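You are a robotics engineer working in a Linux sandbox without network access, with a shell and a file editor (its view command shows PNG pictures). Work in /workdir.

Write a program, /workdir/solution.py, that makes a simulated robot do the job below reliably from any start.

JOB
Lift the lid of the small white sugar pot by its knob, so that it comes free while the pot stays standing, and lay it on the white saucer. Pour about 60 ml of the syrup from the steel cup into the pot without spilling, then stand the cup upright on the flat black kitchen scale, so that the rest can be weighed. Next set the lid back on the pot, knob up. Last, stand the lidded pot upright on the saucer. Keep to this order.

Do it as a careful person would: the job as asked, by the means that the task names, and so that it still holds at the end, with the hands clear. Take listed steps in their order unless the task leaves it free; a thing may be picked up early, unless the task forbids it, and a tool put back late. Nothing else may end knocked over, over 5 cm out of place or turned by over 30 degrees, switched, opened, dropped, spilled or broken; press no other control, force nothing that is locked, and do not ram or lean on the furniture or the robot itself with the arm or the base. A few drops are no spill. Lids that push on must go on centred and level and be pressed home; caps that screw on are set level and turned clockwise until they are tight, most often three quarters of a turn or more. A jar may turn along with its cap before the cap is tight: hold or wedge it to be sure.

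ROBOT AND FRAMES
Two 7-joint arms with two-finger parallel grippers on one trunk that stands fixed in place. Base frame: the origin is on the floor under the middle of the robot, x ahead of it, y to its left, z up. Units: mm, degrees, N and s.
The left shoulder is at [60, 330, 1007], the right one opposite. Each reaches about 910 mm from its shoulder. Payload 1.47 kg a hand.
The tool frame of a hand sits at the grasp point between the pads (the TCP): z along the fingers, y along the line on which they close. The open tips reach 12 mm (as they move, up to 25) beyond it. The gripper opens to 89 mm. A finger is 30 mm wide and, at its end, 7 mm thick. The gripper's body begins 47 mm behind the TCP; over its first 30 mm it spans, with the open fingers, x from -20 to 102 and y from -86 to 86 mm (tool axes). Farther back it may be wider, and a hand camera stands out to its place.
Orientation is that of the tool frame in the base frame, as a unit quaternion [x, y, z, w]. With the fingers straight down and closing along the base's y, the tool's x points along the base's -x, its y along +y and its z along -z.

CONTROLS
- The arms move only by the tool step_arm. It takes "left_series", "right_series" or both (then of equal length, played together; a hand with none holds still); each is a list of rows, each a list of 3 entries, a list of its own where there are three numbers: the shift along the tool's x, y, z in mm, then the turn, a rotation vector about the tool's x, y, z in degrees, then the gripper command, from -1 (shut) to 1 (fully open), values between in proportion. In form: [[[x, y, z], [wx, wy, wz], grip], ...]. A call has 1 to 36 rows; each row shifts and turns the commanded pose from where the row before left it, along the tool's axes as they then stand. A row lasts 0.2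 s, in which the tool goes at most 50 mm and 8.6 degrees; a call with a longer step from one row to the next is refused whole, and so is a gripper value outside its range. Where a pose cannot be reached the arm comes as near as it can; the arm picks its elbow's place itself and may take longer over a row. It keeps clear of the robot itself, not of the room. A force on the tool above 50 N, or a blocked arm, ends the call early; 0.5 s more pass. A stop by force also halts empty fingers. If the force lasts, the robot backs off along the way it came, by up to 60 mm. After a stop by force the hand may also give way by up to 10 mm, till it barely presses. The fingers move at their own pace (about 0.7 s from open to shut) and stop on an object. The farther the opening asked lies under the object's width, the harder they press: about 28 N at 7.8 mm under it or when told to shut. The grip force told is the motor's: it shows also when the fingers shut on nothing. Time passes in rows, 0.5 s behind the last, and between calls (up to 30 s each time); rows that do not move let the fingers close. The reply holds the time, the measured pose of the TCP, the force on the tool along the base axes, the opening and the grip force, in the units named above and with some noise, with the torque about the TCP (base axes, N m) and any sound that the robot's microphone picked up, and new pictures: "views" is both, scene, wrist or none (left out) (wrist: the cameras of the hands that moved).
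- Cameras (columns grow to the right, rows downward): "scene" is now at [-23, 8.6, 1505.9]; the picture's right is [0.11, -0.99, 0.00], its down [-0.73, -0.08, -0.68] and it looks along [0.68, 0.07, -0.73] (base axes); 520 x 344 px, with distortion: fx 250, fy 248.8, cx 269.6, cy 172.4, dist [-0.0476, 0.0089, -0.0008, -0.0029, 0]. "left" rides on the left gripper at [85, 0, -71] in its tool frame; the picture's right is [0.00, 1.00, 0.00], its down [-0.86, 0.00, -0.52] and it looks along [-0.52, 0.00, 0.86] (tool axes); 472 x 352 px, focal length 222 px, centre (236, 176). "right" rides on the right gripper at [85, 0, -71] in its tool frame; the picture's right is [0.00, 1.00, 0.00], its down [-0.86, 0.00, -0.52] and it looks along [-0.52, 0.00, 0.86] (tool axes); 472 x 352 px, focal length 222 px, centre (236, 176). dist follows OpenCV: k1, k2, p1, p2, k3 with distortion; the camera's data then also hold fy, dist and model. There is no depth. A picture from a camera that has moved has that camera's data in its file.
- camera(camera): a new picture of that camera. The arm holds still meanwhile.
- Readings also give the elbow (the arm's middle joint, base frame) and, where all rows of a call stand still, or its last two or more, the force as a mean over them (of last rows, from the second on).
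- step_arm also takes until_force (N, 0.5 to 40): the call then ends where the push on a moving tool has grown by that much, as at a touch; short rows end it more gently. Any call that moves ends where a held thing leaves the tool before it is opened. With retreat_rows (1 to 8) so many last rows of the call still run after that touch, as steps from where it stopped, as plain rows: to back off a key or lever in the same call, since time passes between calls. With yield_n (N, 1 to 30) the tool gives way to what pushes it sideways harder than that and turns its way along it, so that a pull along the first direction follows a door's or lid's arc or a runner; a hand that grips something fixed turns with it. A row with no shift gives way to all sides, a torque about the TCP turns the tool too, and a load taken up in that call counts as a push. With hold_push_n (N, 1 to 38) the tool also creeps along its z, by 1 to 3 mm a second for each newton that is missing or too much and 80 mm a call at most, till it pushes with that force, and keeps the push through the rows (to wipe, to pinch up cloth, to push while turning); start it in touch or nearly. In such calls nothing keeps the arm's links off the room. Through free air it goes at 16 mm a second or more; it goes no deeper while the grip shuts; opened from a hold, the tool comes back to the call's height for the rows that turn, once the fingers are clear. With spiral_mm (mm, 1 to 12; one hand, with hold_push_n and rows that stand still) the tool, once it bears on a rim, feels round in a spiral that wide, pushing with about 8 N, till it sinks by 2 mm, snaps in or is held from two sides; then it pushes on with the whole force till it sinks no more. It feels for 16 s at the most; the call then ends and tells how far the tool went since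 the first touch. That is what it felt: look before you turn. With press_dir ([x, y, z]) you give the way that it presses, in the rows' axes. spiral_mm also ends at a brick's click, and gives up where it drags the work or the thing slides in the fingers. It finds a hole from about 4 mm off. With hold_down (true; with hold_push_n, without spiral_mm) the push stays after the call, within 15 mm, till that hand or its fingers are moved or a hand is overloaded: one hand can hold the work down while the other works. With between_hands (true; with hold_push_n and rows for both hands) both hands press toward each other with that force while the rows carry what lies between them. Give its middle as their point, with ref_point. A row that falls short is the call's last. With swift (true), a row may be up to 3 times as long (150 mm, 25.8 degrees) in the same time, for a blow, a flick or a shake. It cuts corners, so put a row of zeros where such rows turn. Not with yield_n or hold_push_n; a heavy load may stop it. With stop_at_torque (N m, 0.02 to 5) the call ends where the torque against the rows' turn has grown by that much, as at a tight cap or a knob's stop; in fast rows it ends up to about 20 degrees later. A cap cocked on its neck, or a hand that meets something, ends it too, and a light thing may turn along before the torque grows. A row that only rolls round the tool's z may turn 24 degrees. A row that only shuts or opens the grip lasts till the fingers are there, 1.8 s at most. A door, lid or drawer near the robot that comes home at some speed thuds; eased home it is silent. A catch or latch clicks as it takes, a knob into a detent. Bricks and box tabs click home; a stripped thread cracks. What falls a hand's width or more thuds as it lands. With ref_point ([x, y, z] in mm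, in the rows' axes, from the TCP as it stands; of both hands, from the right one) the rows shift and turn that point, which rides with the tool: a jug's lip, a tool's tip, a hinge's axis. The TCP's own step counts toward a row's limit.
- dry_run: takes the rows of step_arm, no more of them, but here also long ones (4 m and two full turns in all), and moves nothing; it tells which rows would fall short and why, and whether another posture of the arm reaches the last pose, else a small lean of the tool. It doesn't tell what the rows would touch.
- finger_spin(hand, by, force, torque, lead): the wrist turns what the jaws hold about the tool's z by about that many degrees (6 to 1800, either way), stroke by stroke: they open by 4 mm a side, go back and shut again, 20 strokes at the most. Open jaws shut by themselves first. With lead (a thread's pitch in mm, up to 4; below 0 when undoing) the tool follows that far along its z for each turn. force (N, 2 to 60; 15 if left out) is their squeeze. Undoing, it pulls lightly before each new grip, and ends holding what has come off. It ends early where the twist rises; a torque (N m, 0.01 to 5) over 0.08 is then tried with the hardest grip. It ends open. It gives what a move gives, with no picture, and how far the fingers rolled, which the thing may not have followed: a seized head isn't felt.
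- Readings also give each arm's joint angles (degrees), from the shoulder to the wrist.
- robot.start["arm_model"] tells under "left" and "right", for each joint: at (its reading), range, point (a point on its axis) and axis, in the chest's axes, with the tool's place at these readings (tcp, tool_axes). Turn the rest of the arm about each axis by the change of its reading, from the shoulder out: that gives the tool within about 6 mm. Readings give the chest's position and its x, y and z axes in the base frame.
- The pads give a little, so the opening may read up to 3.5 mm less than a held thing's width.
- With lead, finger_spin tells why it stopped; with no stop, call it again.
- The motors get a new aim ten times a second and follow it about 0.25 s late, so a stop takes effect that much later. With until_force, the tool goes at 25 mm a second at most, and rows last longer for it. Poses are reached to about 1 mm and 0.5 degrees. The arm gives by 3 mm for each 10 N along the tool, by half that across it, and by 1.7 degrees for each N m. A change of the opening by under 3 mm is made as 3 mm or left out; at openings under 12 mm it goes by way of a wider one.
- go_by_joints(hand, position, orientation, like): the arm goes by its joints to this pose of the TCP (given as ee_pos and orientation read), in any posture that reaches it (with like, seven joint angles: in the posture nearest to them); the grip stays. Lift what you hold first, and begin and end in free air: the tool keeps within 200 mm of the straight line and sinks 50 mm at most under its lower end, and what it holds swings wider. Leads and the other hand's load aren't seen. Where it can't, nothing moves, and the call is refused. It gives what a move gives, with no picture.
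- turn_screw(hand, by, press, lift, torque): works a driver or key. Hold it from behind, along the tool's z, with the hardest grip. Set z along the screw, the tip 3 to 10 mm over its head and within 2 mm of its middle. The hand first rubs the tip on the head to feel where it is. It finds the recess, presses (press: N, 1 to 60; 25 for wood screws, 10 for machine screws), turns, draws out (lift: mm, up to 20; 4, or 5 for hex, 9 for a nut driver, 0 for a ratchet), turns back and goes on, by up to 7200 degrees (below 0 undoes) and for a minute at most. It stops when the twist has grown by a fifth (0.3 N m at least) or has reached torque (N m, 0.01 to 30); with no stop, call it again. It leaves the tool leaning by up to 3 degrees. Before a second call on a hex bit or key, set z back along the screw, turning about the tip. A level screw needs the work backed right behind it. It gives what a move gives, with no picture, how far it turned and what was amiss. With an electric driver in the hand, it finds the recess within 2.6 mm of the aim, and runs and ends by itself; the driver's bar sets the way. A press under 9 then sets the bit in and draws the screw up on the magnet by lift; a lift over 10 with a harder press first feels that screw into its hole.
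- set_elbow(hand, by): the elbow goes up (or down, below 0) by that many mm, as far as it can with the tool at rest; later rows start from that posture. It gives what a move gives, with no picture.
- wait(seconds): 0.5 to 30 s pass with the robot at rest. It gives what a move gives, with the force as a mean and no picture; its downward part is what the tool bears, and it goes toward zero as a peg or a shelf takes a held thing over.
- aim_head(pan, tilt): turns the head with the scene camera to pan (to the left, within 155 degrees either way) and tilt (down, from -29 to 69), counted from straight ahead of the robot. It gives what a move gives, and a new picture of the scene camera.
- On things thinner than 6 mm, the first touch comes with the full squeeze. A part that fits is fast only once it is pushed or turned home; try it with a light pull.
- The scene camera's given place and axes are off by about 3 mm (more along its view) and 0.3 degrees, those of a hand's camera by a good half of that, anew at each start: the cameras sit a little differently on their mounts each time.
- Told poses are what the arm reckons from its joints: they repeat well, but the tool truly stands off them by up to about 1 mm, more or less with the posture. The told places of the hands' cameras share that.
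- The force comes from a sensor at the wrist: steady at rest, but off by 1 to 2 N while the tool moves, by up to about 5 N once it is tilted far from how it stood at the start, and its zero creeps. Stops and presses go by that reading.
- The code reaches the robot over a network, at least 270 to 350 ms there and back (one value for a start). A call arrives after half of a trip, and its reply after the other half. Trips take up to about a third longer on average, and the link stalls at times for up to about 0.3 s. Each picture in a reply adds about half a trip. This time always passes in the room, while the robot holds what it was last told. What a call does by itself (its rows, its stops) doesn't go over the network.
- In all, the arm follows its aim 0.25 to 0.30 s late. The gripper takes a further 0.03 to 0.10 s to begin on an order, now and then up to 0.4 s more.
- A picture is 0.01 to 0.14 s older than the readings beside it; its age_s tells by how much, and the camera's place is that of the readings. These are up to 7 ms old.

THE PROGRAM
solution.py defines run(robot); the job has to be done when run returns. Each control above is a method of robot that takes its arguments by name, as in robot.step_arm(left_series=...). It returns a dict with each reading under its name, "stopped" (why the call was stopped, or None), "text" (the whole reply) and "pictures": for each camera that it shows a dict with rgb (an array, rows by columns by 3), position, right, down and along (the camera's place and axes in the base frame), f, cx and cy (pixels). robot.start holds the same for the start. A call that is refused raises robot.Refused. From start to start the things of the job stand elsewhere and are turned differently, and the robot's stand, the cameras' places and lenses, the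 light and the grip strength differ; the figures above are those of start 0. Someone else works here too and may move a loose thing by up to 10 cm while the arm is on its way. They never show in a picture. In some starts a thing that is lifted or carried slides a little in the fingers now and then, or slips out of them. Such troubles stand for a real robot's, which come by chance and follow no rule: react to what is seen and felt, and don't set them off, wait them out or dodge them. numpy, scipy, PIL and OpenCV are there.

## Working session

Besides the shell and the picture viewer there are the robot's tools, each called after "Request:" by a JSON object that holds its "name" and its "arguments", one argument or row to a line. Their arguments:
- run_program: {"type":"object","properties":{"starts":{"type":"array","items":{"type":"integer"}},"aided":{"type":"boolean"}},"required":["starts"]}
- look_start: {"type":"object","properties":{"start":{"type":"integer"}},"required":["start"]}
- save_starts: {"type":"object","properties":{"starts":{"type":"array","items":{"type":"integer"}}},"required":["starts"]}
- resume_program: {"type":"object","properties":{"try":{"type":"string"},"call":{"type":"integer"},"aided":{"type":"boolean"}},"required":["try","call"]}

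Start 0 reads:
t: 0.0
left_ee_pos: [311.7, 237.1, 1268.0]
left_orientation: [0.0, 1.0, 0.0, 0.001]
left_wrist_force: [0.0, 0.0, 0.0]
left_ft_torque: [0.0, 0.0, 0.0]
left_width: 88.8
left_gripper_force: 0.1
left_joint angles: [55.5, -28.6, -18.8, 89.2, -10.1, 117.6, -145.8]
left_elbow: [19.0, 419.0, 1288.1]
right_ee_pos: [371.9, -122.3, 1198.4]
right_orientation: [0.0, 1.0, 0.0, 0.0]
right_wrist_force: [0.0, 0.0, 0.0]
right_ft_torque: [0.0, 0.0, 0.0]
right_width: 88.8
right_gripper_force: 0.0
right_joint angles: [56.1, -15.4, -17.5, 93.4, -4.7, 101.3, -141.7]
right_elbow: [57.0, -363.0, 1303.0]
chest position: [0.0, -0.1, 1007.0]
chest axes: [[1.0, 0.0, 0.0], [0.0, 1.0, 0.0], [0.0, 0.0, 1.0]]
head pan, tilt: [6.3, 47.2]
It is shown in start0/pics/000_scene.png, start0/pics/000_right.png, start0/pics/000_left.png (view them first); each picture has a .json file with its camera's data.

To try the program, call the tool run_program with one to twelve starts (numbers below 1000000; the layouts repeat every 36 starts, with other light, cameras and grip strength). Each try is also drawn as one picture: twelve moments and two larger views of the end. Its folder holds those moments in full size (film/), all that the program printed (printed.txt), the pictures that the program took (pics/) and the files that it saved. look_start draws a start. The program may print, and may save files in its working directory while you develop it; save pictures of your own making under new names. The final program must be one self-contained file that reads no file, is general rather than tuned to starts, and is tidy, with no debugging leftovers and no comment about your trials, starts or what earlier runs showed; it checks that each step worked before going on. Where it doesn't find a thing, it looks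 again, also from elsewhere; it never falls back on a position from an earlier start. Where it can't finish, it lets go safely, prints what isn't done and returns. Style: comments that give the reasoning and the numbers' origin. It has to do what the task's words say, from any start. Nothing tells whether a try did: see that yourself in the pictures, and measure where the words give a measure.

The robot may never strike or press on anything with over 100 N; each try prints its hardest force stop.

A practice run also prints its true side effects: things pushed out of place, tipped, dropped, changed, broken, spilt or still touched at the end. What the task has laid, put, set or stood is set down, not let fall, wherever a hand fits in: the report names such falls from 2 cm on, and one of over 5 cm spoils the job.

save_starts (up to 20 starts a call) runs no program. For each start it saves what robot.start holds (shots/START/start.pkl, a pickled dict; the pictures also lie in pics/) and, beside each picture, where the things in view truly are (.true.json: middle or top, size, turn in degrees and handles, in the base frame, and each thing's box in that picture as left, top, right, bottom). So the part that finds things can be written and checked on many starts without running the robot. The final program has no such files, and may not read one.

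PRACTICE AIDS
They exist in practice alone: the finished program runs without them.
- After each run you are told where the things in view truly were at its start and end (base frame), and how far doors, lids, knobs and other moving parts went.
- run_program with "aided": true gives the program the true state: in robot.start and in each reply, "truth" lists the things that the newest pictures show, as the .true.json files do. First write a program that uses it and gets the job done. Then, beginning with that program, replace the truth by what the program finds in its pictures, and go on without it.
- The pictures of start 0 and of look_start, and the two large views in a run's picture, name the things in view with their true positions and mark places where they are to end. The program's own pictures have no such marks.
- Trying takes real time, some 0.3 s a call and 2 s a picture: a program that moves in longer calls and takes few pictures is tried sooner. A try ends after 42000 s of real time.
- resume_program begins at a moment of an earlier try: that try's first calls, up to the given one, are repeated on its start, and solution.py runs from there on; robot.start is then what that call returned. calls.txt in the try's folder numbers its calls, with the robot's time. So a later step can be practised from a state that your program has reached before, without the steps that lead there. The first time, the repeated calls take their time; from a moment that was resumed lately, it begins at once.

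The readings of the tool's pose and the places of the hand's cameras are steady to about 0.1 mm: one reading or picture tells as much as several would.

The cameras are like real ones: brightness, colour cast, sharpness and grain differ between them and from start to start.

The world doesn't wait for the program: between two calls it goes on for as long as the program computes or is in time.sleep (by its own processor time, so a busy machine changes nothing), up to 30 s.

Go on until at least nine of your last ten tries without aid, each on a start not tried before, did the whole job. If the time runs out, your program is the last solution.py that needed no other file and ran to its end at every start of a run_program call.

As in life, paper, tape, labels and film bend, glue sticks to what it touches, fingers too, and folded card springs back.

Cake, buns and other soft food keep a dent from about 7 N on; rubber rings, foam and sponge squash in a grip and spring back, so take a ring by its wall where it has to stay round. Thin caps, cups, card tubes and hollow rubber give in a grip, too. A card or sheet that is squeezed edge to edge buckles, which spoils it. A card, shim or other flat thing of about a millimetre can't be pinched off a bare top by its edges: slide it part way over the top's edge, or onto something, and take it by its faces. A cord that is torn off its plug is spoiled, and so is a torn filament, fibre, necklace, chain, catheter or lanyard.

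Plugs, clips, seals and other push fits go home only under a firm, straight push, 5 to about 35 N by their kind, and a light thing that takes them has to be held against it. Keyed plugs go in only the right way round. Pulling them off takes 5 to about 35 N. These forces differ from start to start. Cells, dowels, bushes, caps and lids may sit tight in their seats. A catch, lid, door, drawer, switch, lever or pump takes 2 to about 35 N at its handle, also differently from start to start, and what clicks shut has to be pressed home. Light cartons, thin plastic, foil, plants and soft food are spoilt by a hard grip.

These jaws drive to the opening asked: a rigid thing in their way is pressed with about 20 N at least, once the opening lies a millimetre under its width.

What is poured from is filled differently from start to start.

```bash
cd /workdir; ls -laR . | head -50; cat start0/pics/*.json; nproc; free -g; python3 -V; pip list 2>/dev/null | head -50
```

```text
.:
total 16
drwxr-xr-x  4 agent agent 4096 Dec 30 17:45 .
drwxr-xr-x 22 root  root  4096 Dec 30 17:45 ..
drwxr-xr-x  2 agent agent 4096 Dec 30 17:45 pics
drwxr-xr-x  3 agent agent 4096 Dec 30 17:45 start0

./pics:
total 8
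drwxr-xr-x 2 agent agent 4096 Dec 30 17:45 .
drwxr-xr-x 4 agent agent 4096 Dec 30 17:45 ..

./start0:
total 12
drwxr-xr-x 3 agent agent 4096 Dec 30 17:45 .
drwxr-xr-x 4 agent agent 4096 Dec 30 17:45 ..
drwxr-xr-x 2 agent agent 4096 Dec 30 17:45 pics

./start0/pics:
total 668
drwxr-xr-x 2 agent agent   4096 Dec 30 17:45 .
drwxr-xr-x 3 agent agent   4096 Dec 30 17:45 ..
-rw-r--r-- 1 agent agent    194 Jan  1  1970 000_left.json
-rw-r--r-- 1 agent agent 209962 Jan  1  1970 000_left.png
-rw-r--r-- 1 agent agent    195 Jan  1  1970 000_right.json
-rw-r--r-- 1 agent agent 224833 Jan  1  1970 000_right.png
-rw-r--r-- 1 agent agent    272 Jan  1  1970 000_scene.json
-rw-r--r-- 1 agent agent 224886 Jan  1  1970 000_scene.png
{"position": [226.7, 238.2, 1339.0], "right": [0.0006, 1.0, 0.0003], "down": [0.8546, -0.0007, 0.5193], "along": [0.5193, -0.0001, -0.8546], "f": 222.2, "cx": 236.0, "cy": 176.0, "age_s": 0.038}{"position": [286.7, -122.1, 1268.7], "right": [0.0005, 1.0, 0.0001], "down": [0.8556, -0.0004, 0.5177], "along": [0.5177, -0.0001, -0.8556], "f": 222.2, "cx": 236.0, "cy": 176.0, "age_s": 0.014}{"position": [-23.0, 8.6, 1505.9], "right": [0.1091, -0.994, 0.0], "down": [-0.7297, -0.0801, -0.6791], "along": [0.675, 0.0741, -0.7341], "f": 250.0, "cx": 269.6, "cy": 172.4, "fy": 248.8, "dist": [-0.0476, 0.0089, -0.0008, -0.0029, 0], "model": "radial", "age_s": 0.045}2
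               total        used        free      shared  buff/cache   available
Mem:               3           0           3           0           0           3
Swap:              0           0           0
Python 3.13.15
```

View /workdir/start0/pics/000_scene.png

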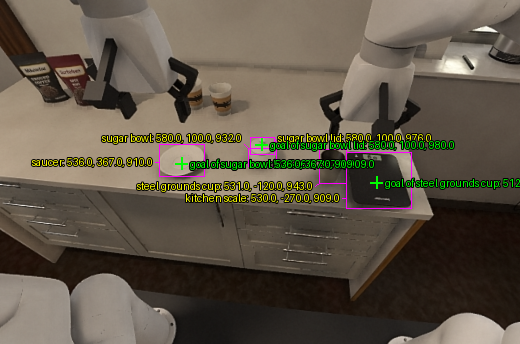

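View /workdir/start0/pics/000_right.png

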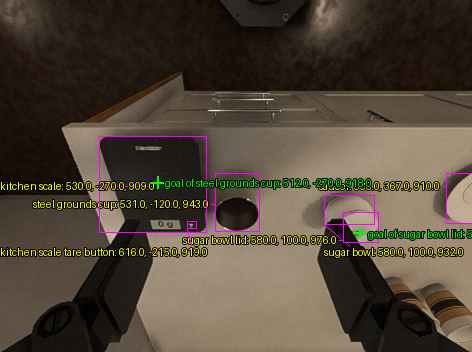

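View /workdir/start0/pics/000_left.png

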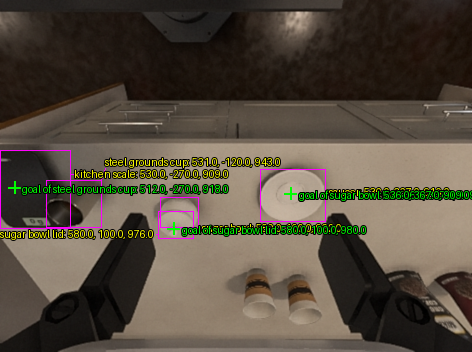

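Request:
{"name": "save_starts", "arguments": {
  "starts": [0,1,2,3,4,5,6,7,8,9,10,11,12,13,14,15,16,17]
}}

```text
shots/0: start.pkl, pics/000_scene.true.json, pics/000_right.true.json, pics/000_left.true.json
shots/1: start.pkl, pics/000_scene.true.json, pics/000_right.true.json, pics/000_left.true.json
shots/2: start.pkl, pics/000_scene.true.json, pics/000_right.true.json, pics/000_left.true.json
shots/3: start.pkl, pics/000_scene.true.json, pics/000_right.true.json, pics/000_left.true.json
shots/4: start.pkl, pics/000_scene.true.json, pics/000_right.true.json, pics/000_left.true.json
shots/5: start.pkl, pics/000_scene.true.json, pics/000_right.true.json, pics/000_left.true.json
shots/6: start.pkl, pics/000_scene.true.json, pics/000_right.true.json, pics/000_left.true.json
shots/7: start.pkl, pics/000_scene.true.json, pics/000_right.true.json, pics/000_left.true.json
shots/8: start.pkl, pics/000_scene.true.json, pics/000_right.true.json, pics/000_left.true.json
shots/9: start.pkl, pics/000_scene.true.json, pics/000_right.true.json, pics/000_left.true.json
shots/10: start.pkl, pics/000_scene.true.json, pics/000_right.true.json, pics/000_left.true.json
shots/11: start.pkl, pics/000_scene.true.json, pics/000_right.true.json, pics/000_left.true.json
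shots/12: start.pkl, pics/000_scene.true.json, pics/000_right.true.json, pics/000_left.true.json
shots/13: start.pkl, pics/000_scene.true.json, pics/000_right.true.json, pics/000_left.true.json
shots/14: start.pkl, pics/000_scene.true.json, pics/000_right.true.json, pics/000_left.true.json
shots/15: start.pkl, pics/000_scene.true.json, pics/000_right.true.json, pics/000_left.true.json
shots/16: start.pkl, pics/000_scene.true.json, pics/000_right.true.json, pics/000_left.true.json
shots/17: start.pkl, pics/000_scene.true.json, pics/000_right.true.json, pics/000_left.true.json
```

```bash
cd /workdir; ls -R shots/0; cat shots/0/pics/000_scene.true.json; echo; cat shots/1/pics/000_scene.true.json; python3 -c "
import pickle
d=pickle.load(open('shots/0/start.pkl','rb'))
for k,v in d.items():
    if k=='pictures':
        for c,p in v.items(): print(c,{a:(b if a!='rgb' else b.shape) for a,b in p.items()})
    else: print(k,repr(v))
"; python3 -c "
import numpy, scipy, cv2, PIL; print(numpy.__version__, scipy.__version__, cv2.__version__, PIL.__version__)
import importlib.metadata as m
print([d.metadata['Name'] for d in m.distributions()])"; which gcc g++ cc
```

```text
shots/0:
pics
start.pkl

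shots/0/pics:
000_left.json
000_left.png
000_left.true.json
000_right.json
000_right.png
000_right.true.json
000_scene.json
000_scene.png
000_scene.true.json
{"time_s": 0.0, "things": [{"name": "sugar bowl lid", "centre": [580.0, 100.0, 976.0], "size": [78.0, 78.0, 36.0], "yaw": 0.0, "tilt": 0, "foot_top_z": [958.0, 994.0], "handles": [[580.0, 100.0, 990.0]], "box": [250, 137, 274, 154]}, {"name": "saucer", "centre": [536.0, 367.0, 910.0], "size": [150.0, 148.0, 20.0], "yaw": 99.0, "tilt": 0, "foot_top_z": [900.0, 920.0], "box": [159, 144, 204, 176]}, {"name": "steel grounds cup", "centre": [531.0, -120.0, 943.0], "size": [74.0, 72.0, 85.0], "yaw": -66.0, "tilt": 0, "foot_top_z": [900.0, 985.0], "box": [319, 149, 346, 183]}, {"name": "sugar bowl", "centre": [580.0, 100.0, 932.0], "size": [89.0, 89.0, 65.0], "yaw": 0.0, "tilt": 0, "foot_top_z": [900.0, 965.0], "box": [248, 148, 276, 166]}, {"name": "kitchen scale pan", "top": [512.0, -270.0, 918.0], "size": [146.0, 140.0], "yaw": 90.0}, {"name": "kitchen scale", "centre": [530.0, -270.0, 909.0], "size": [170.0, 220.0, 18.0], "yaw": 90.0, "tilt": 0, "foot_top_z": [900.0, 918.0], "box": [346, 152, 411, 208]}, {"name": "kitchen scale tare button", "centre": [616.0, -215.0, 919.0], "handles": [[616.0, -215.0, 921.0]], "moves": "slides", "axis": [0.0, 0.0, -1.0], "now": -0.0, "shut_open": [0.0, 2.0]}]}
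{"time_s": 0.0, "things": [{"name": "sugar bowl lid", "centre": [680.0, 190.0, 976.0], "size": [78.0, 78.0, 36.0], "yaw": 0.0, "tilt": 0, "foot_top_z": [958.0, 994.0], "handles": [[680.0, 190.0, 990.0]], "box": [190, 116, 215, 133]}, {"name": "saucer", "centre": [775.0, 383.0, 910.0], "size": [150.0, 148.0, 20.0], "yaw": -154.0, "tilt": 0, "foot_top_z": [900.0, 920.0], "box": [132, 108, 175, 134]}, {"name": "steel grounds cup", "centre": [574.0, 137.0, 943.0], "size": [74.0, 72.0, 85.0], "yaw": -92.0, "tilt": 0, "foot_top_z": [900.0, 985.0], "box": [202, 133, 229, 170]}, {"name": "sugar bowl", "centre": [680.0, 190.0, 932.0], "size": [89.0, 89.0, 65.0], "yaw": 0.0, "tilt": 0, "foot_top_z": [900.0, 965.0], "box": [190, 125, 218, 146]}, {"name": "kitchen scale pan", "top": [612.0, -180.0, 918.0], "size": [146.0, 140.0], "yaw": 90.0}]}stopped None
text 't: 0.0\nleft_ee_pos: [311.7, 237.1, 1268.0]\nleft_orientation: [0.0, 1.0, 0.0, 0.001]\nleft_wrist_force: [0.0, 0.0, 0.0]\nleft_ft_torque: [0.0, 0.0, 0.0]\nleft_width: 88.8\nleft_gripper_force: 0.1\nleft_joint angles: [55.5, -28.6, -18.8, 89.2, -10.1, 117.6, -145.8]\nleft_elbow: [19.0, 419.0, 1288.1]\nright_ee_pos: [371.9, -122.3, 1198.4]\nright_orientation: [0.0, 1.0, 0.0, 0.0]\nright_wrist_force: [0.0, 0.0, 0.0]\nright_ft_torque: [0.0, 0.0, 0.0]\nright_width: 88.8\nright_gripper_force: 0.0\nright_joint angles: [56.1, -15.4, -17.5, 93.4, -4.7, 101.3, -141.7]\nright_elbow: [57.0, -363.0, 1303.0]\nchest position: [0.0, -0.1, 1007.0]\nchest axes: [[1.0, 0.0, 0.0], [0.0, 1.0, 0.0], [0.0, 0.0, 1.0]]\nhead pan, tilt: [6.3, 47.2]'
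t 0.0
left_ee_pos [311.7, 237.1, 1268.0]
left_orientation [0.0, 1.0, 0.0, 0.001]
left_wrist_force [0.0, 0.0, 0.0]
left_ft_torque [0.0, 0.0, 0.0]
left_width 88.8
left_gripper_force 0.1
left_joint angles [55.5, -28.6, -18.8, 89.2, -10.1, 117.6, -145.8]
left_elbow [19.0, 419.0, 1288.1]
right_ee_pos [371.9, -122.3, 1198.4]
right_orientation [0.0, 1.0, 0.0, 0.0]
right_wrist_force [0.0, 0.0, 0.0]
right_ft_torque [0.0, 0.0, 0.0]
right_width 88.8
right_gripper_force 0.0
right_joint angles [56.1, -15.4, -17.5, 93.4, -4.7, 101.3, -141.7]
right_elbow [57.0, -363.0, 1303.0]
chest position [0.0, -0.1, 1007.0]
chest axes [[1.0, 0.0, 0.0], [0.0, 1.0, 0.0], [0.0, 0.0, 1.0]]
head pan, tilt [6.3, 47.2]
scene {'position': array([ -23. ,    8.6, 1505.9]), 'right': array([ 0.1091, -0.994 ,  0.    ]), 'down': array([-0.7297, -0.0801, -0.6791]), 'along': array([ 0.675 ,  0.0741, -0.7341]), 'f': 250.0, 'cx': 269.6, 'cy': 172.4, 'fy': 248.8, 'dist': array([-0.0476,  0.0089, -0.0008, -0.0029,  0.    ]), 'model': 'radial', 'age_s': 0.045, 'rgb': (344, 520, 3)}
right {'position': array([ 286.7, -122.1, 1268.7]), 'right': array([5.e-04, 1.e+00, 1.e-04]), 'down': array([ 8.556e-01, -4.000e-04,  5.177e-01]), 'along': array([ 5.177e-01, -1.000e-04, -8.556e-01]), 'f': 222.2, 'cx': 236.0, 'cy': 176.0, 'age_s': 0.014, 'rgb': (352, 472, 3)}
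left {'position': array([ 226.7,  238.2, 1339. ]), 'right': array([6.e-04, 1.e+00, 3.e-04]), 'down': array([ 8.546e-01, -7.000e-04,  5.193e-01]), 'along': array([ 5.193e-01, -1.000e-04, -8.546e-01]), 'f': 222.2, 'cx': 236.0, 'cy': 176.0, 'age_s': 0.038, 'rgb': (352, 472, 3)}
arm_model {'left': {'at': [55.55, -28.58, -18.81, 89.25, -10.07, 117.62, -145.84], 'range': [[-175.0, 175.0], [-116.0, 118.0], [-175.0, 175.0], [-3.0, 181.0], [-175.0, 175.0], [-95.0, 178.0], [-175.0, 175.0]], 'point': [[60.0, 330.0, 0.0], [60.0, 330.0, 0.0], [-19.3, 445.6, 257.3], [19.4, 419.2, 281.1], [248.5, 279.7, 507.7], [248.5, 279.7, 507.7], [311.5, 237.0, 410.8]], 'axis': [[0.0, 0.0, -1.0], [0.8246, 0.5657, 0.0], [0.2706, -0.3944, -0.8782], [0.6204, 0.769, -0.1542], [-0.7325, 0.4978, -0.4643], [0.5618, 0.8273, 0.0006], [-0.001, 0.0, 1.0]], 'slides': [False, False, False, False, False, False, False], 'tcp': [311.6, 237.0, 261.0], 'tool_axes': [[-1.0, 0.0004, -0.001], [0.0004, 1.0, 0.0], [0.001, 0.0, -1.0]]}, 'right': {'at': [56.08, -15.39, -17.47, 93.42, -4.65, 101.3, -141.7], 'range': [[-175.0, 175.0], [-116.0, 118.0], [-175.0, 175.0], [-3.0, 181.0], [-175.0, 175.0], [-95.0, 178.0], [-175.0, 175.0]], 'point': [[60.0, -330.0, 0.0], [60.0, -330.0, 0.0], [16.6, -394.5, 282.5], [56.6, -363.3, 295.8], [312.3, -169.4, 438.4], [312.3, -169.4, 438.4], [371.9, -122.3, 341.3]], 'axis': [[0.0, 0.0, 1.0], [-0.8298, 0.5581, 0.0], [-0.1481, -0.2202, 0.9641], [-0.63, 0.7725, 0.0797], [0.7698, 0.6077, 0.1952], [-0.6196, 0.7849, 0.0001], [-0.0007, -0.0004, -1.0]], 'slides': [False, False, False, False, False, False, False], 'tcp': [371.8, -122.4, 191.5], 'tool_axes': [[-1.0, 0.0002, 0.0007], [0.0002, 1.0, -0.0004], [-0.0007, -0.0004, -1.0]]}}
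2.3.5 1.16.1 4.12.0 12.3.0
['opencv-python-headless', 'PyOpenGL', 'scipy', 'pillow', 'fsspec', 'numpy', 'absl-py', 'glfw', 'mujoco', 'etils', 'typing_extensions', 'importlib_resources', 'zipp']which: no gcc in (/usr/local/sbin:/usr/local/bin:/usr/sbin:/usr/bin:/sbin:/bin)
which: no g++ in (/usr/local/sbin:/usr/local/bin:/usr/sbin:/usr/bin:/sbin:/bin)
which: no cc in (/usr/local/sbin:/usr/local/bin:/usr/sbin:/usr/bin:/sbin:/bin)
```

Request:
{"name": "save_starts", "arguments": {
  "starts": [18,19,20,21,22,23,24,25,26,27,28,29,30,31,32,33,34,35]
}}

```text
shots/18: start.pkl, pics/000_scene.true.json, pics/000_right.true.json, pics/000_left.true.json
shots/19: start.pkl, pics/000_scene.true.json, pics/000_right.true.json, pics/000_left.true.json
shots/20: start.pkl, pics/000_scene.true.json, pics/000_right.true.json, pics/000_left.true.json
shots/21: start.pkl, pics/000_scene.true.json, pics/000_right.true.json, pics/000_left.true.json
shots/22: start.pkl, pics/000_scene.true.json, pics/000_right.true.json, pics/000_left.true.json
shots/23: start.pkl, pics/000_scene.true.json, pics/000_right.true.json, pics/000_left.true.json
shots/24: start.pkl, pics/000_scene.true.json, pics/000_right.true.json, pics/000_left.true.json
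shots/25: start.pkl, pics/000_scene.true.json, pics/000_right.true.json, pics/000_left.true.json
shots/26: start.pkl, pics/000_scene.true.json, pics/000_right.true.json, pics/000_left.true.json
shots/27: start.pkl, pics/000_scene.true.json, pics/000_right.true.json, pics/000_left.true.json
shots/28: start.pkl, pics/000_scene.true.json, pics/000_right.true.json, pics/000_left.true.json
shots/29: start.pkl, pics/000_scene.true.json, pics/000_right.true.json, pics/000_left.true.json
shots/30: start.pkl, pics/000_scene.true.json, pics/000_right.true.json, pics/000_left.true.json
shots/31: start.pkl, pics/000_scene.true.json, pics/000_right.true.json, pics/000_left.true.json
shots/32: start.pkl, pics/000_scene.true.json, pics/000_right.true.json, pics/000_left.true.json
shots/33: start.pkl, pics/000_scene.true.json, pics/000_right.true.json, pics/000_left.true.json
shots/34: start.pkl, pics/000_scene.true.json, pics/000_right.true.json, pics/000_left.true.json
shots/35: start.pkl, pics/000_scene.true.json, pics/000_right.true.json, pics/000_left.true.json
```

```bash
cd /workdir; cat > tabul.py <<'E'
import json,pickle,glob,numpy as np
for s in range(36):
    T={}
    for c in ['scene','left','right']:
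        for t in json.load(open(f'shots/{s}/pics/000_{c}.true.json'))['things']:
            T.setdefault(t['name'],t)
    d=pickle.load(open(f'shots/{s}/start.pkl','rb'))
    def f(n):
        t=T.get(n)
        if not t: return '-'
        return f"{[int(x) for x in t.get('centre',t.get('top'))]} y{int(t.get('yaw',0))}"
    print(s,'pot',f('sugar bowl'),'cup',f('steel grounds cup'),'sau',f('saucer'),'pan',f('kitchen scale pan'),'scale',f('kitchen scale'))
    print('     ',d['left_ee_pos'],d['right_ee_pos'],d['chest position'],d['head pan, tilt'], [T[n]['size'] for n in ['sugar bowl','steel grounds cup','saucer','sugar bowl lid'] if n in T], set(T)-{'sugar bowl','steel grounds cup','saucer','sugar bowl lid','kitchen scale','kitchen scale pan','kitchen scale tare button'})
E
python3 tabul.py
python3 - <<'E'
from PIL import Image
import pickle
for k in range(3):
    W=Image.new('RGB',(520*3,344*4))
    for i in range(12):
        d=pickle.load(open(f'/workdir/shots/{k*12+i}/start.pkl','rb'))
        W.paste(Image.fromarray(d['pictures']['scene']['rgb']),(520*(i%3),344*(i//3)))
    W.save(f'/tmp/m{k}.png')
E
```

```text
0 pot [580, 100, 932] y0 cup [531, -120, 943] y-66 sau [536, 367, 910] y99 pan [512, -270, 918] y90 scale [530, -270, 909] y90
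      [311.7, 237.1, 1268.0] [371.9, -122.3, 1198.4] [0.0, -0.1, 1007.0] [6.3, 47.2] [[89.0, 89.0, 65.0], [74.0, 72.0, 85.0], [150.0, 148.0, 20.0], [78.0, 78.0, 36.0]] set()
1 pot [680, 190, 932] y0 cup [574, 137, 943] y-92 sau [775, 383, 910] y-154 pan [612, -180, 918] y90 scale -
      [285.5, 267.8, 1209.6] [319.7, -13.1, 1253.7] [0.2, -0.1, 1006.9] [-1.9, 47.8] [[89.0, 89.0, 65.0], [74.0, 72.0, 85.0], [150.0, 148.0, 20.0], [78.0, 78.0, 36.0]] set()
2 pot [680, 250, 932] y0 cup [476, 187, 943] y145 sau [628, 417, 910] y43 pan [612, -120, 918] y90 scale [630, -120, 909] y90
      [304.3, 246.3, 1256.9] [319.1, -31.0, 1176.1] [-0.0, 0.1, 1007.0] [5.1, 39.0] [[89.0, 89.0, 65.0], [74.0, 72.0, 85.0], [150.0, 148.0, 20.0], [78.0, 78.0, 36.0]] set()
3 pot [581, 100, 932] y0 cup [481, -86, 943] y-27 sau [565, 386, 910] y4 pan [513, -270, 918] y90 scale -
      [343.3, 188.6, 1266.2] [315.9, -52.6, 1249.8] [0.0, 0.1, 1007.0] [2.8, 51.7] [[89.0, 89.0, 65.0], [74.0, 72.0, 85.0], [150.0, 148.0, 20.0], [78.0, 78.0, 36.0]] set()
4 pot [680, 303, 932] y0 cup [629, 135, 943] y73 sau [520, 378, 910] y8 pan [612, -67, 918] y90 scale [630, -67, 909] y90
      [294.9, 356.6, 1226.1] [319.5, -19.7, 1176.2] [0.0, -0.0, 1007.1] [16.4, 37.6] [[89.0, 89.0, 65.0], [74.0, 72.0, 85.0], [150.0, 148.0, 20.0], [78.0, 78.0, 36.0]] set()
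5 pot [565, 50, 932] y0 cup [460, -130, 943] y-43 sau [487, 335, 910] y157 pan [497, -320, 918] y90 scale -
      [323.9, 220.1, 1289.3] [312.0, -73.7, 1250.5] [0.0, -0.0, 1007.1] [3.4, 43.5] [[89.0, 89.0, 65.0], [74.0, 72.0, 85.0], [150.0, 148.0, 20.0], [78.0, 78.0, 36.0]] set()
6 pot [581, 100, 932] y0 cup [752, -100, 943] y115 sau [680, 280, 910] y-33 pan [513, -270, 918] y90 scale [531, -270, 909] y90
      [318.9, 226.9, 1198.8] [307.3, -88.7, 1254.9] [0.0, 0.0, 1007.0] [-0.8, 53.3] [[89.0, 89.0, 65.0], [74.0, 72.0, 85.0], [150.0, 148.0, 20.0], [78.0, 78.0, 36.0]] set()
7 pot [555, 150, 932] y0 cup [693, 92, 943] y27 sau [610, 362, 910] y102 pan [487, -220, 918] y90 scale [505, -220, 909] y90
      [324.7, 218.8, 1235.1] [390.5, -35.9, 1201.2] [-0.1, 0.0, 1007.0] [-0.4, 51.0] [[89.0, 89.0, 65.0], [74.0, 72.0, 85.0], [150.0, 148.0, 20.0], [78.0, 78.0, 36.0]] set()
8 pot [680, 289, 932] y0 cup [638, 118, 943] y107 sau [728, 576, 910] y-59 pan [612, -81, 918] y90 scale [630, -81, 909] y90
      [297.7, 254.7, 1302.5] [391.7, -0.5, 1176.7] [-0.3, -0.1, 1007.1] [21.8, 46.9] [[89.0, 89.0, 65.0], [74.0, 72.0, 85.0], [150.0, 148.0, 20.0], [78.0, 78.0, 36.0]] set()
9 pot [777, 50, 932] y0 cup [843, -49, 943] y-9 sau [839, 217, 910] y-89 pan [709, -320, 918] y90 scale -
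      [335.8, 200.9, 1261.2] [293.3, -128.7, 1276.1] [-0.0, -0.3, 1007.0] [4.6, 27.9] [[89.0, 89.0, 65.0], [74.0, 72.0, 85.0], [150.0, 148.0, 20.0], [78.0, 78.0, 36.0]] set()
10 pot [760, 100, 932] y0 cup [711, -94, 943] y129 sau [775, 418, 910] y-158 pan [692, -270, 918] y90 scale -
      [283.4, 150.1, 1297.4] [300.7, -111.1, 1296.3] [0.1, 0.1, 1007.0] [2.3, 29.4] [[89.0, 89.0, 65.0], [74.0, 72.0, 85.0], [150.0, 148.0, 20.0], [78.0, 78.0, 36.0]] set()
11 pot [680, 25, 932] y0 cup [685, -102, 943] y-40 sau [553, 254, 910] y-174 pan [612, -345, 918] y90 scale -
      [296.6, 121.9, 1291.0] [358.6, -157.5, 1251.6] [0.0, -0.3, 1007.1] [-10.2, 49.4] [[89.0, 89.0, 65.0], [74.0, 72.0, 85.0], [150.0, 148.0, 20.0], [78.0, 78.0, 36.0]] set()
12 pot [680, 34, 932] y0 cup [846, -97, 943] y-1 sau [790, 221, 910] y-61 pan [612, -336, 918] y90 scale [630, -336, 909] y90
      [360.0, 153.6, 1238.1] [352.1, -171.3, 1225.0] [0.0, 0.1, 1007.1] [-5.0, 48.9] [[89.0, 89.0, 65.0], [74.0, 72.0, 85.0], [150.0, 148.0, 20.0], [78.0, 78.0, 36.0]] set()
13 pot [607, 100, 932] y0 cup [568, -100, 943] y-82 sau [609, 343, 910] y102 pan [539, -270, 918] y90 scale -
      [261.0, 185.0, 1298.8] [305.4, -97.4, 1250.8] [0.0, -0.1, 1007.0] [-3.2, 40.6] [[89.0, 89.0, 65.0], [74.0, 72.0, 85.0], [150.0, 148.0, 20.0], [78.0, 78.0, 36.0]] set()
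14 pot [680, 239, 932] y0 cup [521, 37, 943] y-102 sau [752, 460, 910] y174 pan [612, -131, 918] y90 scale -
      [304.4, 246.8, 1279.1] [320.4, 1.2, 1238.0] [-0.0, -0.0, 1007.0] [1.9, 33.3] [[89.0, 89.0, 65.0], [74.0, 72.0, 85.0], [150.0, 148.0, 20.0], [78.0, 78.0, 36.0]] set()
15 pot [559, 100, 932] y0 cup [735, -54, 943] y47 sau [491, 356, 910] y-127 pan [491, -270, 918] y90 scale -
      [318.3, 227.2, 1268.0] [314.8, -60.5, 1272.7] [-0.0, -0.0, 1007.0] [8.1, 50.9] [[89.0, 89.0, 65.0], [74.0, 72.0, 85.0], [150.0, 148.0, 20.0], [78.0, 78.0, 36.0]] set()
16 pot [730, 198, 932] y0 cup [526, -3, 943] y-145 sau [565, 292, 910] y-54 pan [662, -172, 918] y90 scale -
      [328.6, 212.2, 1214.1] [317.0, -41.6, 1176.0] [-0.1, -0.0, 1006.9] [15.8, 48.5] [[89.0, 89.0, 65.0], [74.0, 72.0, 85.0], [150.0, 148.0, 20.0], [78.0, 78.0, 36.0]] set()
17 pot [599, 50, 932] y0 cup [511, -151, 943] y30 sau [615, 325, 910] y7 pan [531, -320, 918] y90 scale -
      [349.4, 176.6, 1214.1] [307.8, -89.4, 1272.5] [0.0, 0.1, 1006.9] [-0.6, 53.2] [[89.0, 89.0, 65.0], [74.0, 72.0, 85.0], [150.0, 148.0, 20.0], [78.0, 78.0, 36.0]] set()
18 pot [680, 262, 932] y0 cup [655, 58, 943] y-141 sau [670, 430, 910] y-165 pan [612, -108, 918] y90 scale -
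      [281.2, 273.3, 1282.3] [320.2, 9.6, 1225.9] [-0.1, -0.2, 1007.1] [20.6, 44.8] [[89.0, 89.0, 65.0], [74.0, 72.0, 85.0], [150.0, 148.0, 20.0], [78.0, 78.0, 36.0]] set()
19 pot [730, 165, 932] y0 cup [908, -128, 943] y-48 sau [521, 343, 910] y-99 pan [662, -205, 918] y90 scale -
      [328.3, 212.4, 1228.6] [310.1, -80.3, 1237.5] [-0.2, -0.0, 1007.1] [12.8, 43.8] [[89.0, 89.0, 65.0], [74.0, 72.0, 85.0], [150.0, 148.0, 20.0], [78.0, 78.0, 36.0]] set()
20 pot [598, 100, 932] y0 cup [737, -101, 943] y-10 sau [685, 335, 910] y-28 pan [530, -270, 918] y90 scale [548, -270, 909] y90
      [315.8, 231.4, 1249.6] [373.7, -117.7, 1198.2] [-0.0, 0.0, 1006.9] [5.4, 36.2] [[89.0, 89.0, 65.0], [74.0, 72.0, 85.0], [150.0, 148.0, 20.0], [78.0, 78.0, 36.0]] set()
21 pot [680, 230, 932] y0 cup [804, 169, 943] y-130 sau [541, 470, 910] y144 pan [612, -140, 918] y90 scale [630, -140, 909] y90
      [290.3, 263.4, 1258.4] [318.1, -34.5, 1176.0] [0.1, -0.1, 1006.9] [5.5, 41.6] [[89.0, 89.0, 65.0], [74.0, 72.0, 85.0], [150.0, 148.0, 20.0], [78.0, 78.0, 36.0]] set()
22 pot [580, 50, 932] y0 cup [558, -128, 943] y123 sau [591, 323, 910] y86 pan [512, -320, 918] y90 scale -
      [342.3, 189.7, 1245.1] [308.6, -86.2, 1283.0] [0.2, 0.2, 1007.2] [4.2, 50.5] [[89.0, 89.0, 65.0], [74.0, 72.0, 85.0], [150.0, 148.0, 20.0], [78.0, 78.0, 36.0]] set()
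23 pot [579, 150, 932] y0 cup [793, -76, 943] y-99 sau [494, 325, 910] y128 pan [511, -220, 918] y90 scale [529, -220, 909] y90
      [302.7, 247.9, 1280.4] [316.0, -51.0, 1247.1] [0.0, -0.0, 1006.9] [11.1, 54.2] [[89.0, 89.0, 65.0], [74.0, 72.0, 85.0], [150.0, 148.0, 20.0], [78.0, 78.0, 36.0]] set()
24 pot [609, 150, 932] y0 cup [577, 50, 943] y91 sau [476, 398, 910] y170 pan [541, -220, 918] y90 scale [559, -220, 909] y90
      [325.3, 218.0, 1287.7] [317.9, -38.1, 1211.0] [-0.0, -0.0, 1007.2] [7.2, 37.9] [[89.0, 89.0, 65.0], [74.0, 72.0, 85.0], [150.0, 148.0, 20.0], [78.0, 78.0, 36.0]] set()
25 pot [580, 150, 932] y0 cup [714, -51, 943] y-129 sau [542, 369, 910] y85 pan [512, -220, 918] y90 scale -
      [303.2, 248.0, 1229.7] [310.5, -80.4, 1292.6] [-0.0, 0.0, 1007.0] [6.9, 46.0] [[89.0, 89.0, 65.0], [74.0, 72.0, 85.0], [150.0, 148.0, 20.0], [78.0, 78.0, 36.0]] set()
26 pot [730, 203, 932] y0 cup [588, 210, 943] y-141 sau [638, 393, 910] y147 pan [662, -167, 918] y90 scale -
      [252.9, 196.5, 1279.4] [320.1, -9.8, 1224.8] [-0.0, -0.1, 1006.8] [6.4, 39.5] [[89.0, 89.0, 65.0], [74.0, 72.0, 85.0], [150.0, 148.0, 20.0], [78.0, 78.0, 36.0]] set()
27 pot [680, 136, 932] y0 cup [562, -27, 943] y36 sau [648, 431, 910] y-91 pan [612, -234, 918] y90 scale [630, -234, 909] y90
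      [321.0, 225.0, 1262.2] [384.3, -74.6, 1176.8] [0.1, 0.2, 1007.0] [3.8, 39.5] [[89.0, 89.0, 65.0], [74.0, 72.0, 85.0], [150.0, 148.0, 20.0], [78.0, 78.0, 36.0]] set()
28 pot [602, 150, 932] y0 cup [562, -60, 943] y111 sau [721, 334, 910] y-170 pan [534, -220, 918] y90 scale [552, -220, 909] y90
      [324.3, 218.2, 1259.2] [380.7, -91.6, 1175.8] [0.1, 0.1, 1006.9] [6.2, 33.6] [[89.0, 89.0, 65.0], [74.0, 72.0, 85.0], [150.0, 148.0, 20.0], [78.0, 78.0, 36.0]] set()
29 pot [680, 321, 932] y0 cup [472, 114, 943] y12 sau [524, 562, 910] y-7 pan [612, -49, 918] y90 scale [630, -49, 909] y90
      [278.1, 370.4, 1253.0] [391.0, -8.3, 1176.0] [0.1, -0.2, 1006.7] [26.3, 45.7] [[89.0, 89.0, 65.0], [74.0, 72.0, 85.0], [150.0, 148.0, 20.0], [78.0, 78.0, 36.0]] set()
30 pot [618, 150, 932] y0 cup [777, 17, 943] y92 sau [686, 392, 910] y-57 pan [550, -220, 918] y90 scale -
      [271.2, 170.7, 1250.6] [310.1, -81.9, 1271.8] [-0.1, 0.1, 1007.0] [8.1, 43.5] [[89.0, 89.0, 65.0], [74.0, 72.0, 85.0], [150.0, 148.0, 20.0], [78.0, 78.0, 36.0]] set()
31 pot [680, 233, 932] y0 cup [649, 94, 943] y177 sau [746, 433, 910] y-165 pan [612, -137, 918] y90 scale [630, -137, 909] y90
      [313.6, 234.3, 1251.2] [386.9, -61.0, 1175.9] [-0.0, 0.0, 1006.9] [7.8, 48.7] [[89.0, 89.0, 65.0], [74.0, 72.0, 85.0], [150.0, 148.0, 20.0], [78.0, 78.0, 36.0]] set()
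32 pot [753, 100, 932] y0 cup [520, -100, 943] y111 sau [731, 321, 910] y44 pan [685, -270, 918] y90 scale -
      [281.5, 154.3, 1305.0] [368.0, -136.7, 1232.7] [-0.1, -0.1, 1006.9] [4.1, 31.7] [[89.0, 89.0, 65.0], [74.0, 72.0, 85.0], [150.0, 148.0, 20.0], [78.0, 78.0, 36.0]] set()
33 pot [562, 100, 932] y0 cup [755, -136, 943] y180 sau [627, 291, 910] y40 pan [494, -270, 918] y90 scale [512, -270, 909] y90
      [348.1, 179.2, 1234.6] [373.0, -118.8, 1241.4] [0.0, 0.0, 1007.0] [-10.4, 48.0] [[89.0, 89.0, 65.0], [74.0, 72.0, 85.0], [150.0, 148.0, 20.0], [78.0, 78.0, 36.0]] set()
34 pot [320, 461, 932] y45 cup [632, 465, 943] y128 sau [137, 595, 910] y140 pan [533, 151, 918] y135 scale [546, 164, 909] y135
      [329.3, 422.5, 1286.0] [318.9, 31.2, 1176.3] [-0.1, 0.2, 1007.1] [33.8, 49.4] [[89.0, 89.0, 65.0], [74.0, 72.0, 85.0], [150.0, 148.0, 20.0], [78.0, 78.0, 36.0]] set()
35 pot [680, 157, 932] y0 cup [562, 75, 943] y50 sau [627, 421, 910] y-20 pan [612, -213, 918] y90 scale [630, -213, 909] y90
      [299.7, 251.6, 1227.2] [318.2, -34.0, 1175.9] [-0.0, -0.1, 1006.9] [1.3, 51.7] [[89.0, 89.0, 65.0], [74.0, 72.0, 85.0], [150.0, 148.0, 20.0], [78.0, 78.0, 36.0]] set()
```

View /tmp/m0.png

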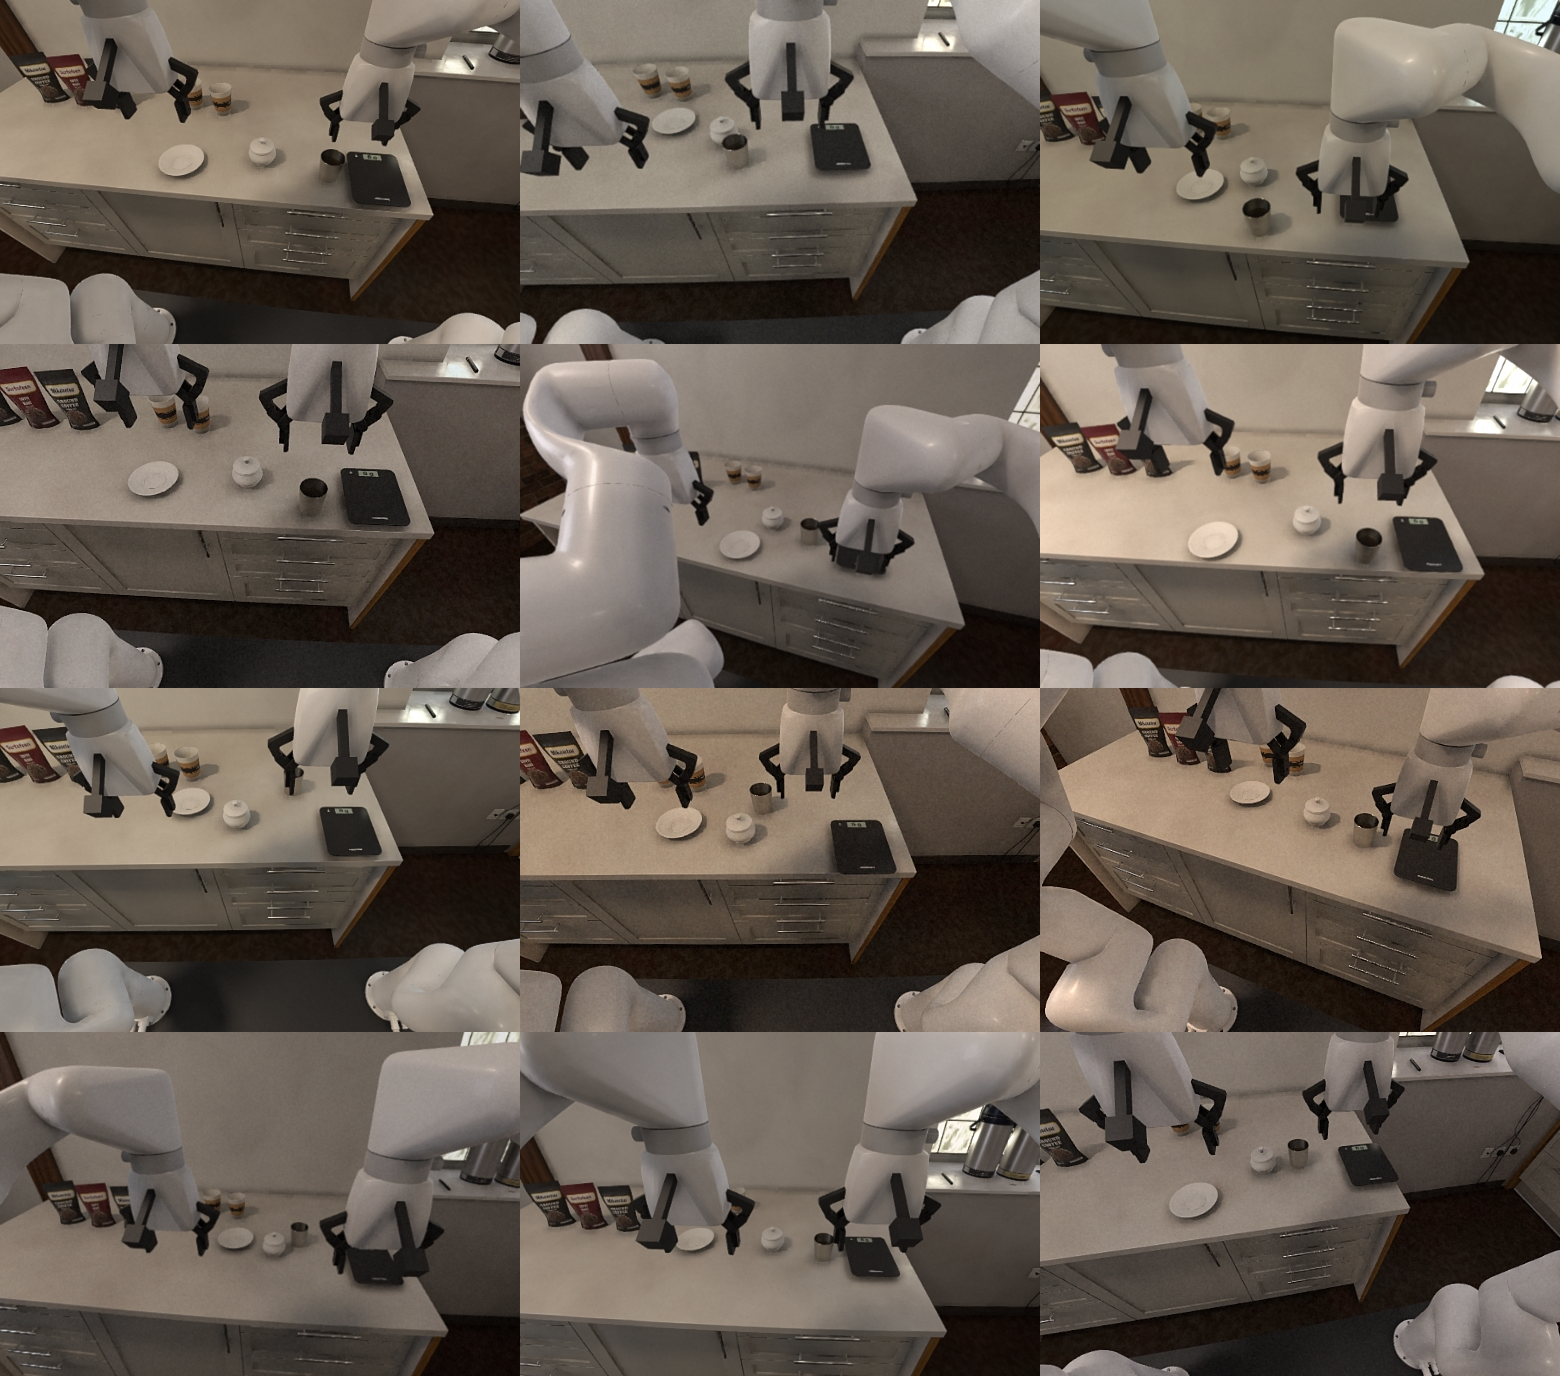

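View /tmp/m2.png

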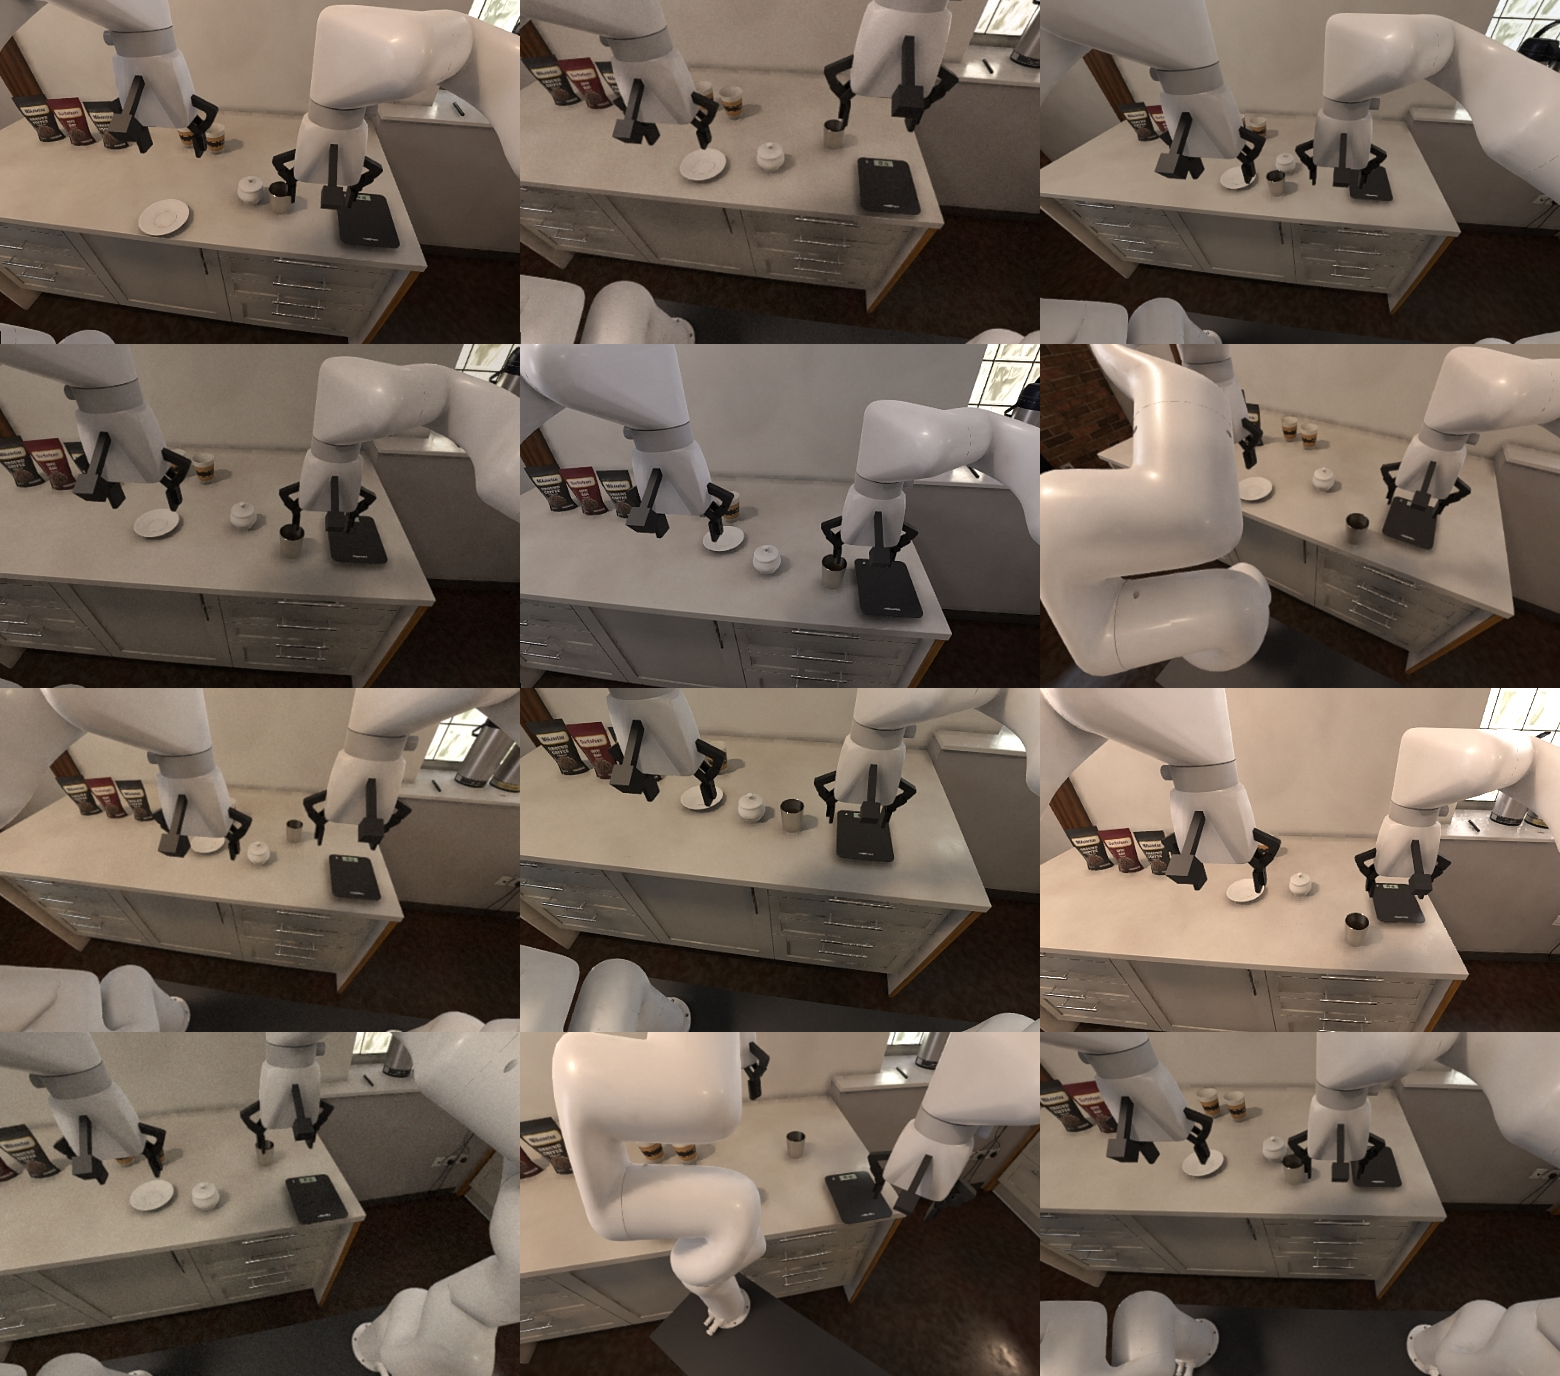

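```bash
cd /workdir; python3 - <<'E'
from PIL import Image
import pickle
d=pickle.load(open('shots/0/start.pkl','rb'))
a=Image.fromarray(d['pictures']['right']['rgb']).crop((80,120,400,260)).resize((1280,560),Image.BICUBIC)
d=pickle.load(open('shots/5/start.pkl','rb'))
b=Image.fromarray(d['pictures']['scene']['rgb']).crop((140,120,460,260)).resize((1280,560),Image.BICUBIC)
W=Image.new('RGB',(1280,1120));W.paste(a,(0,0));W.paste(b,(0,560));W.save('/tmp/a.png')
E
```

```text
(no output)
```

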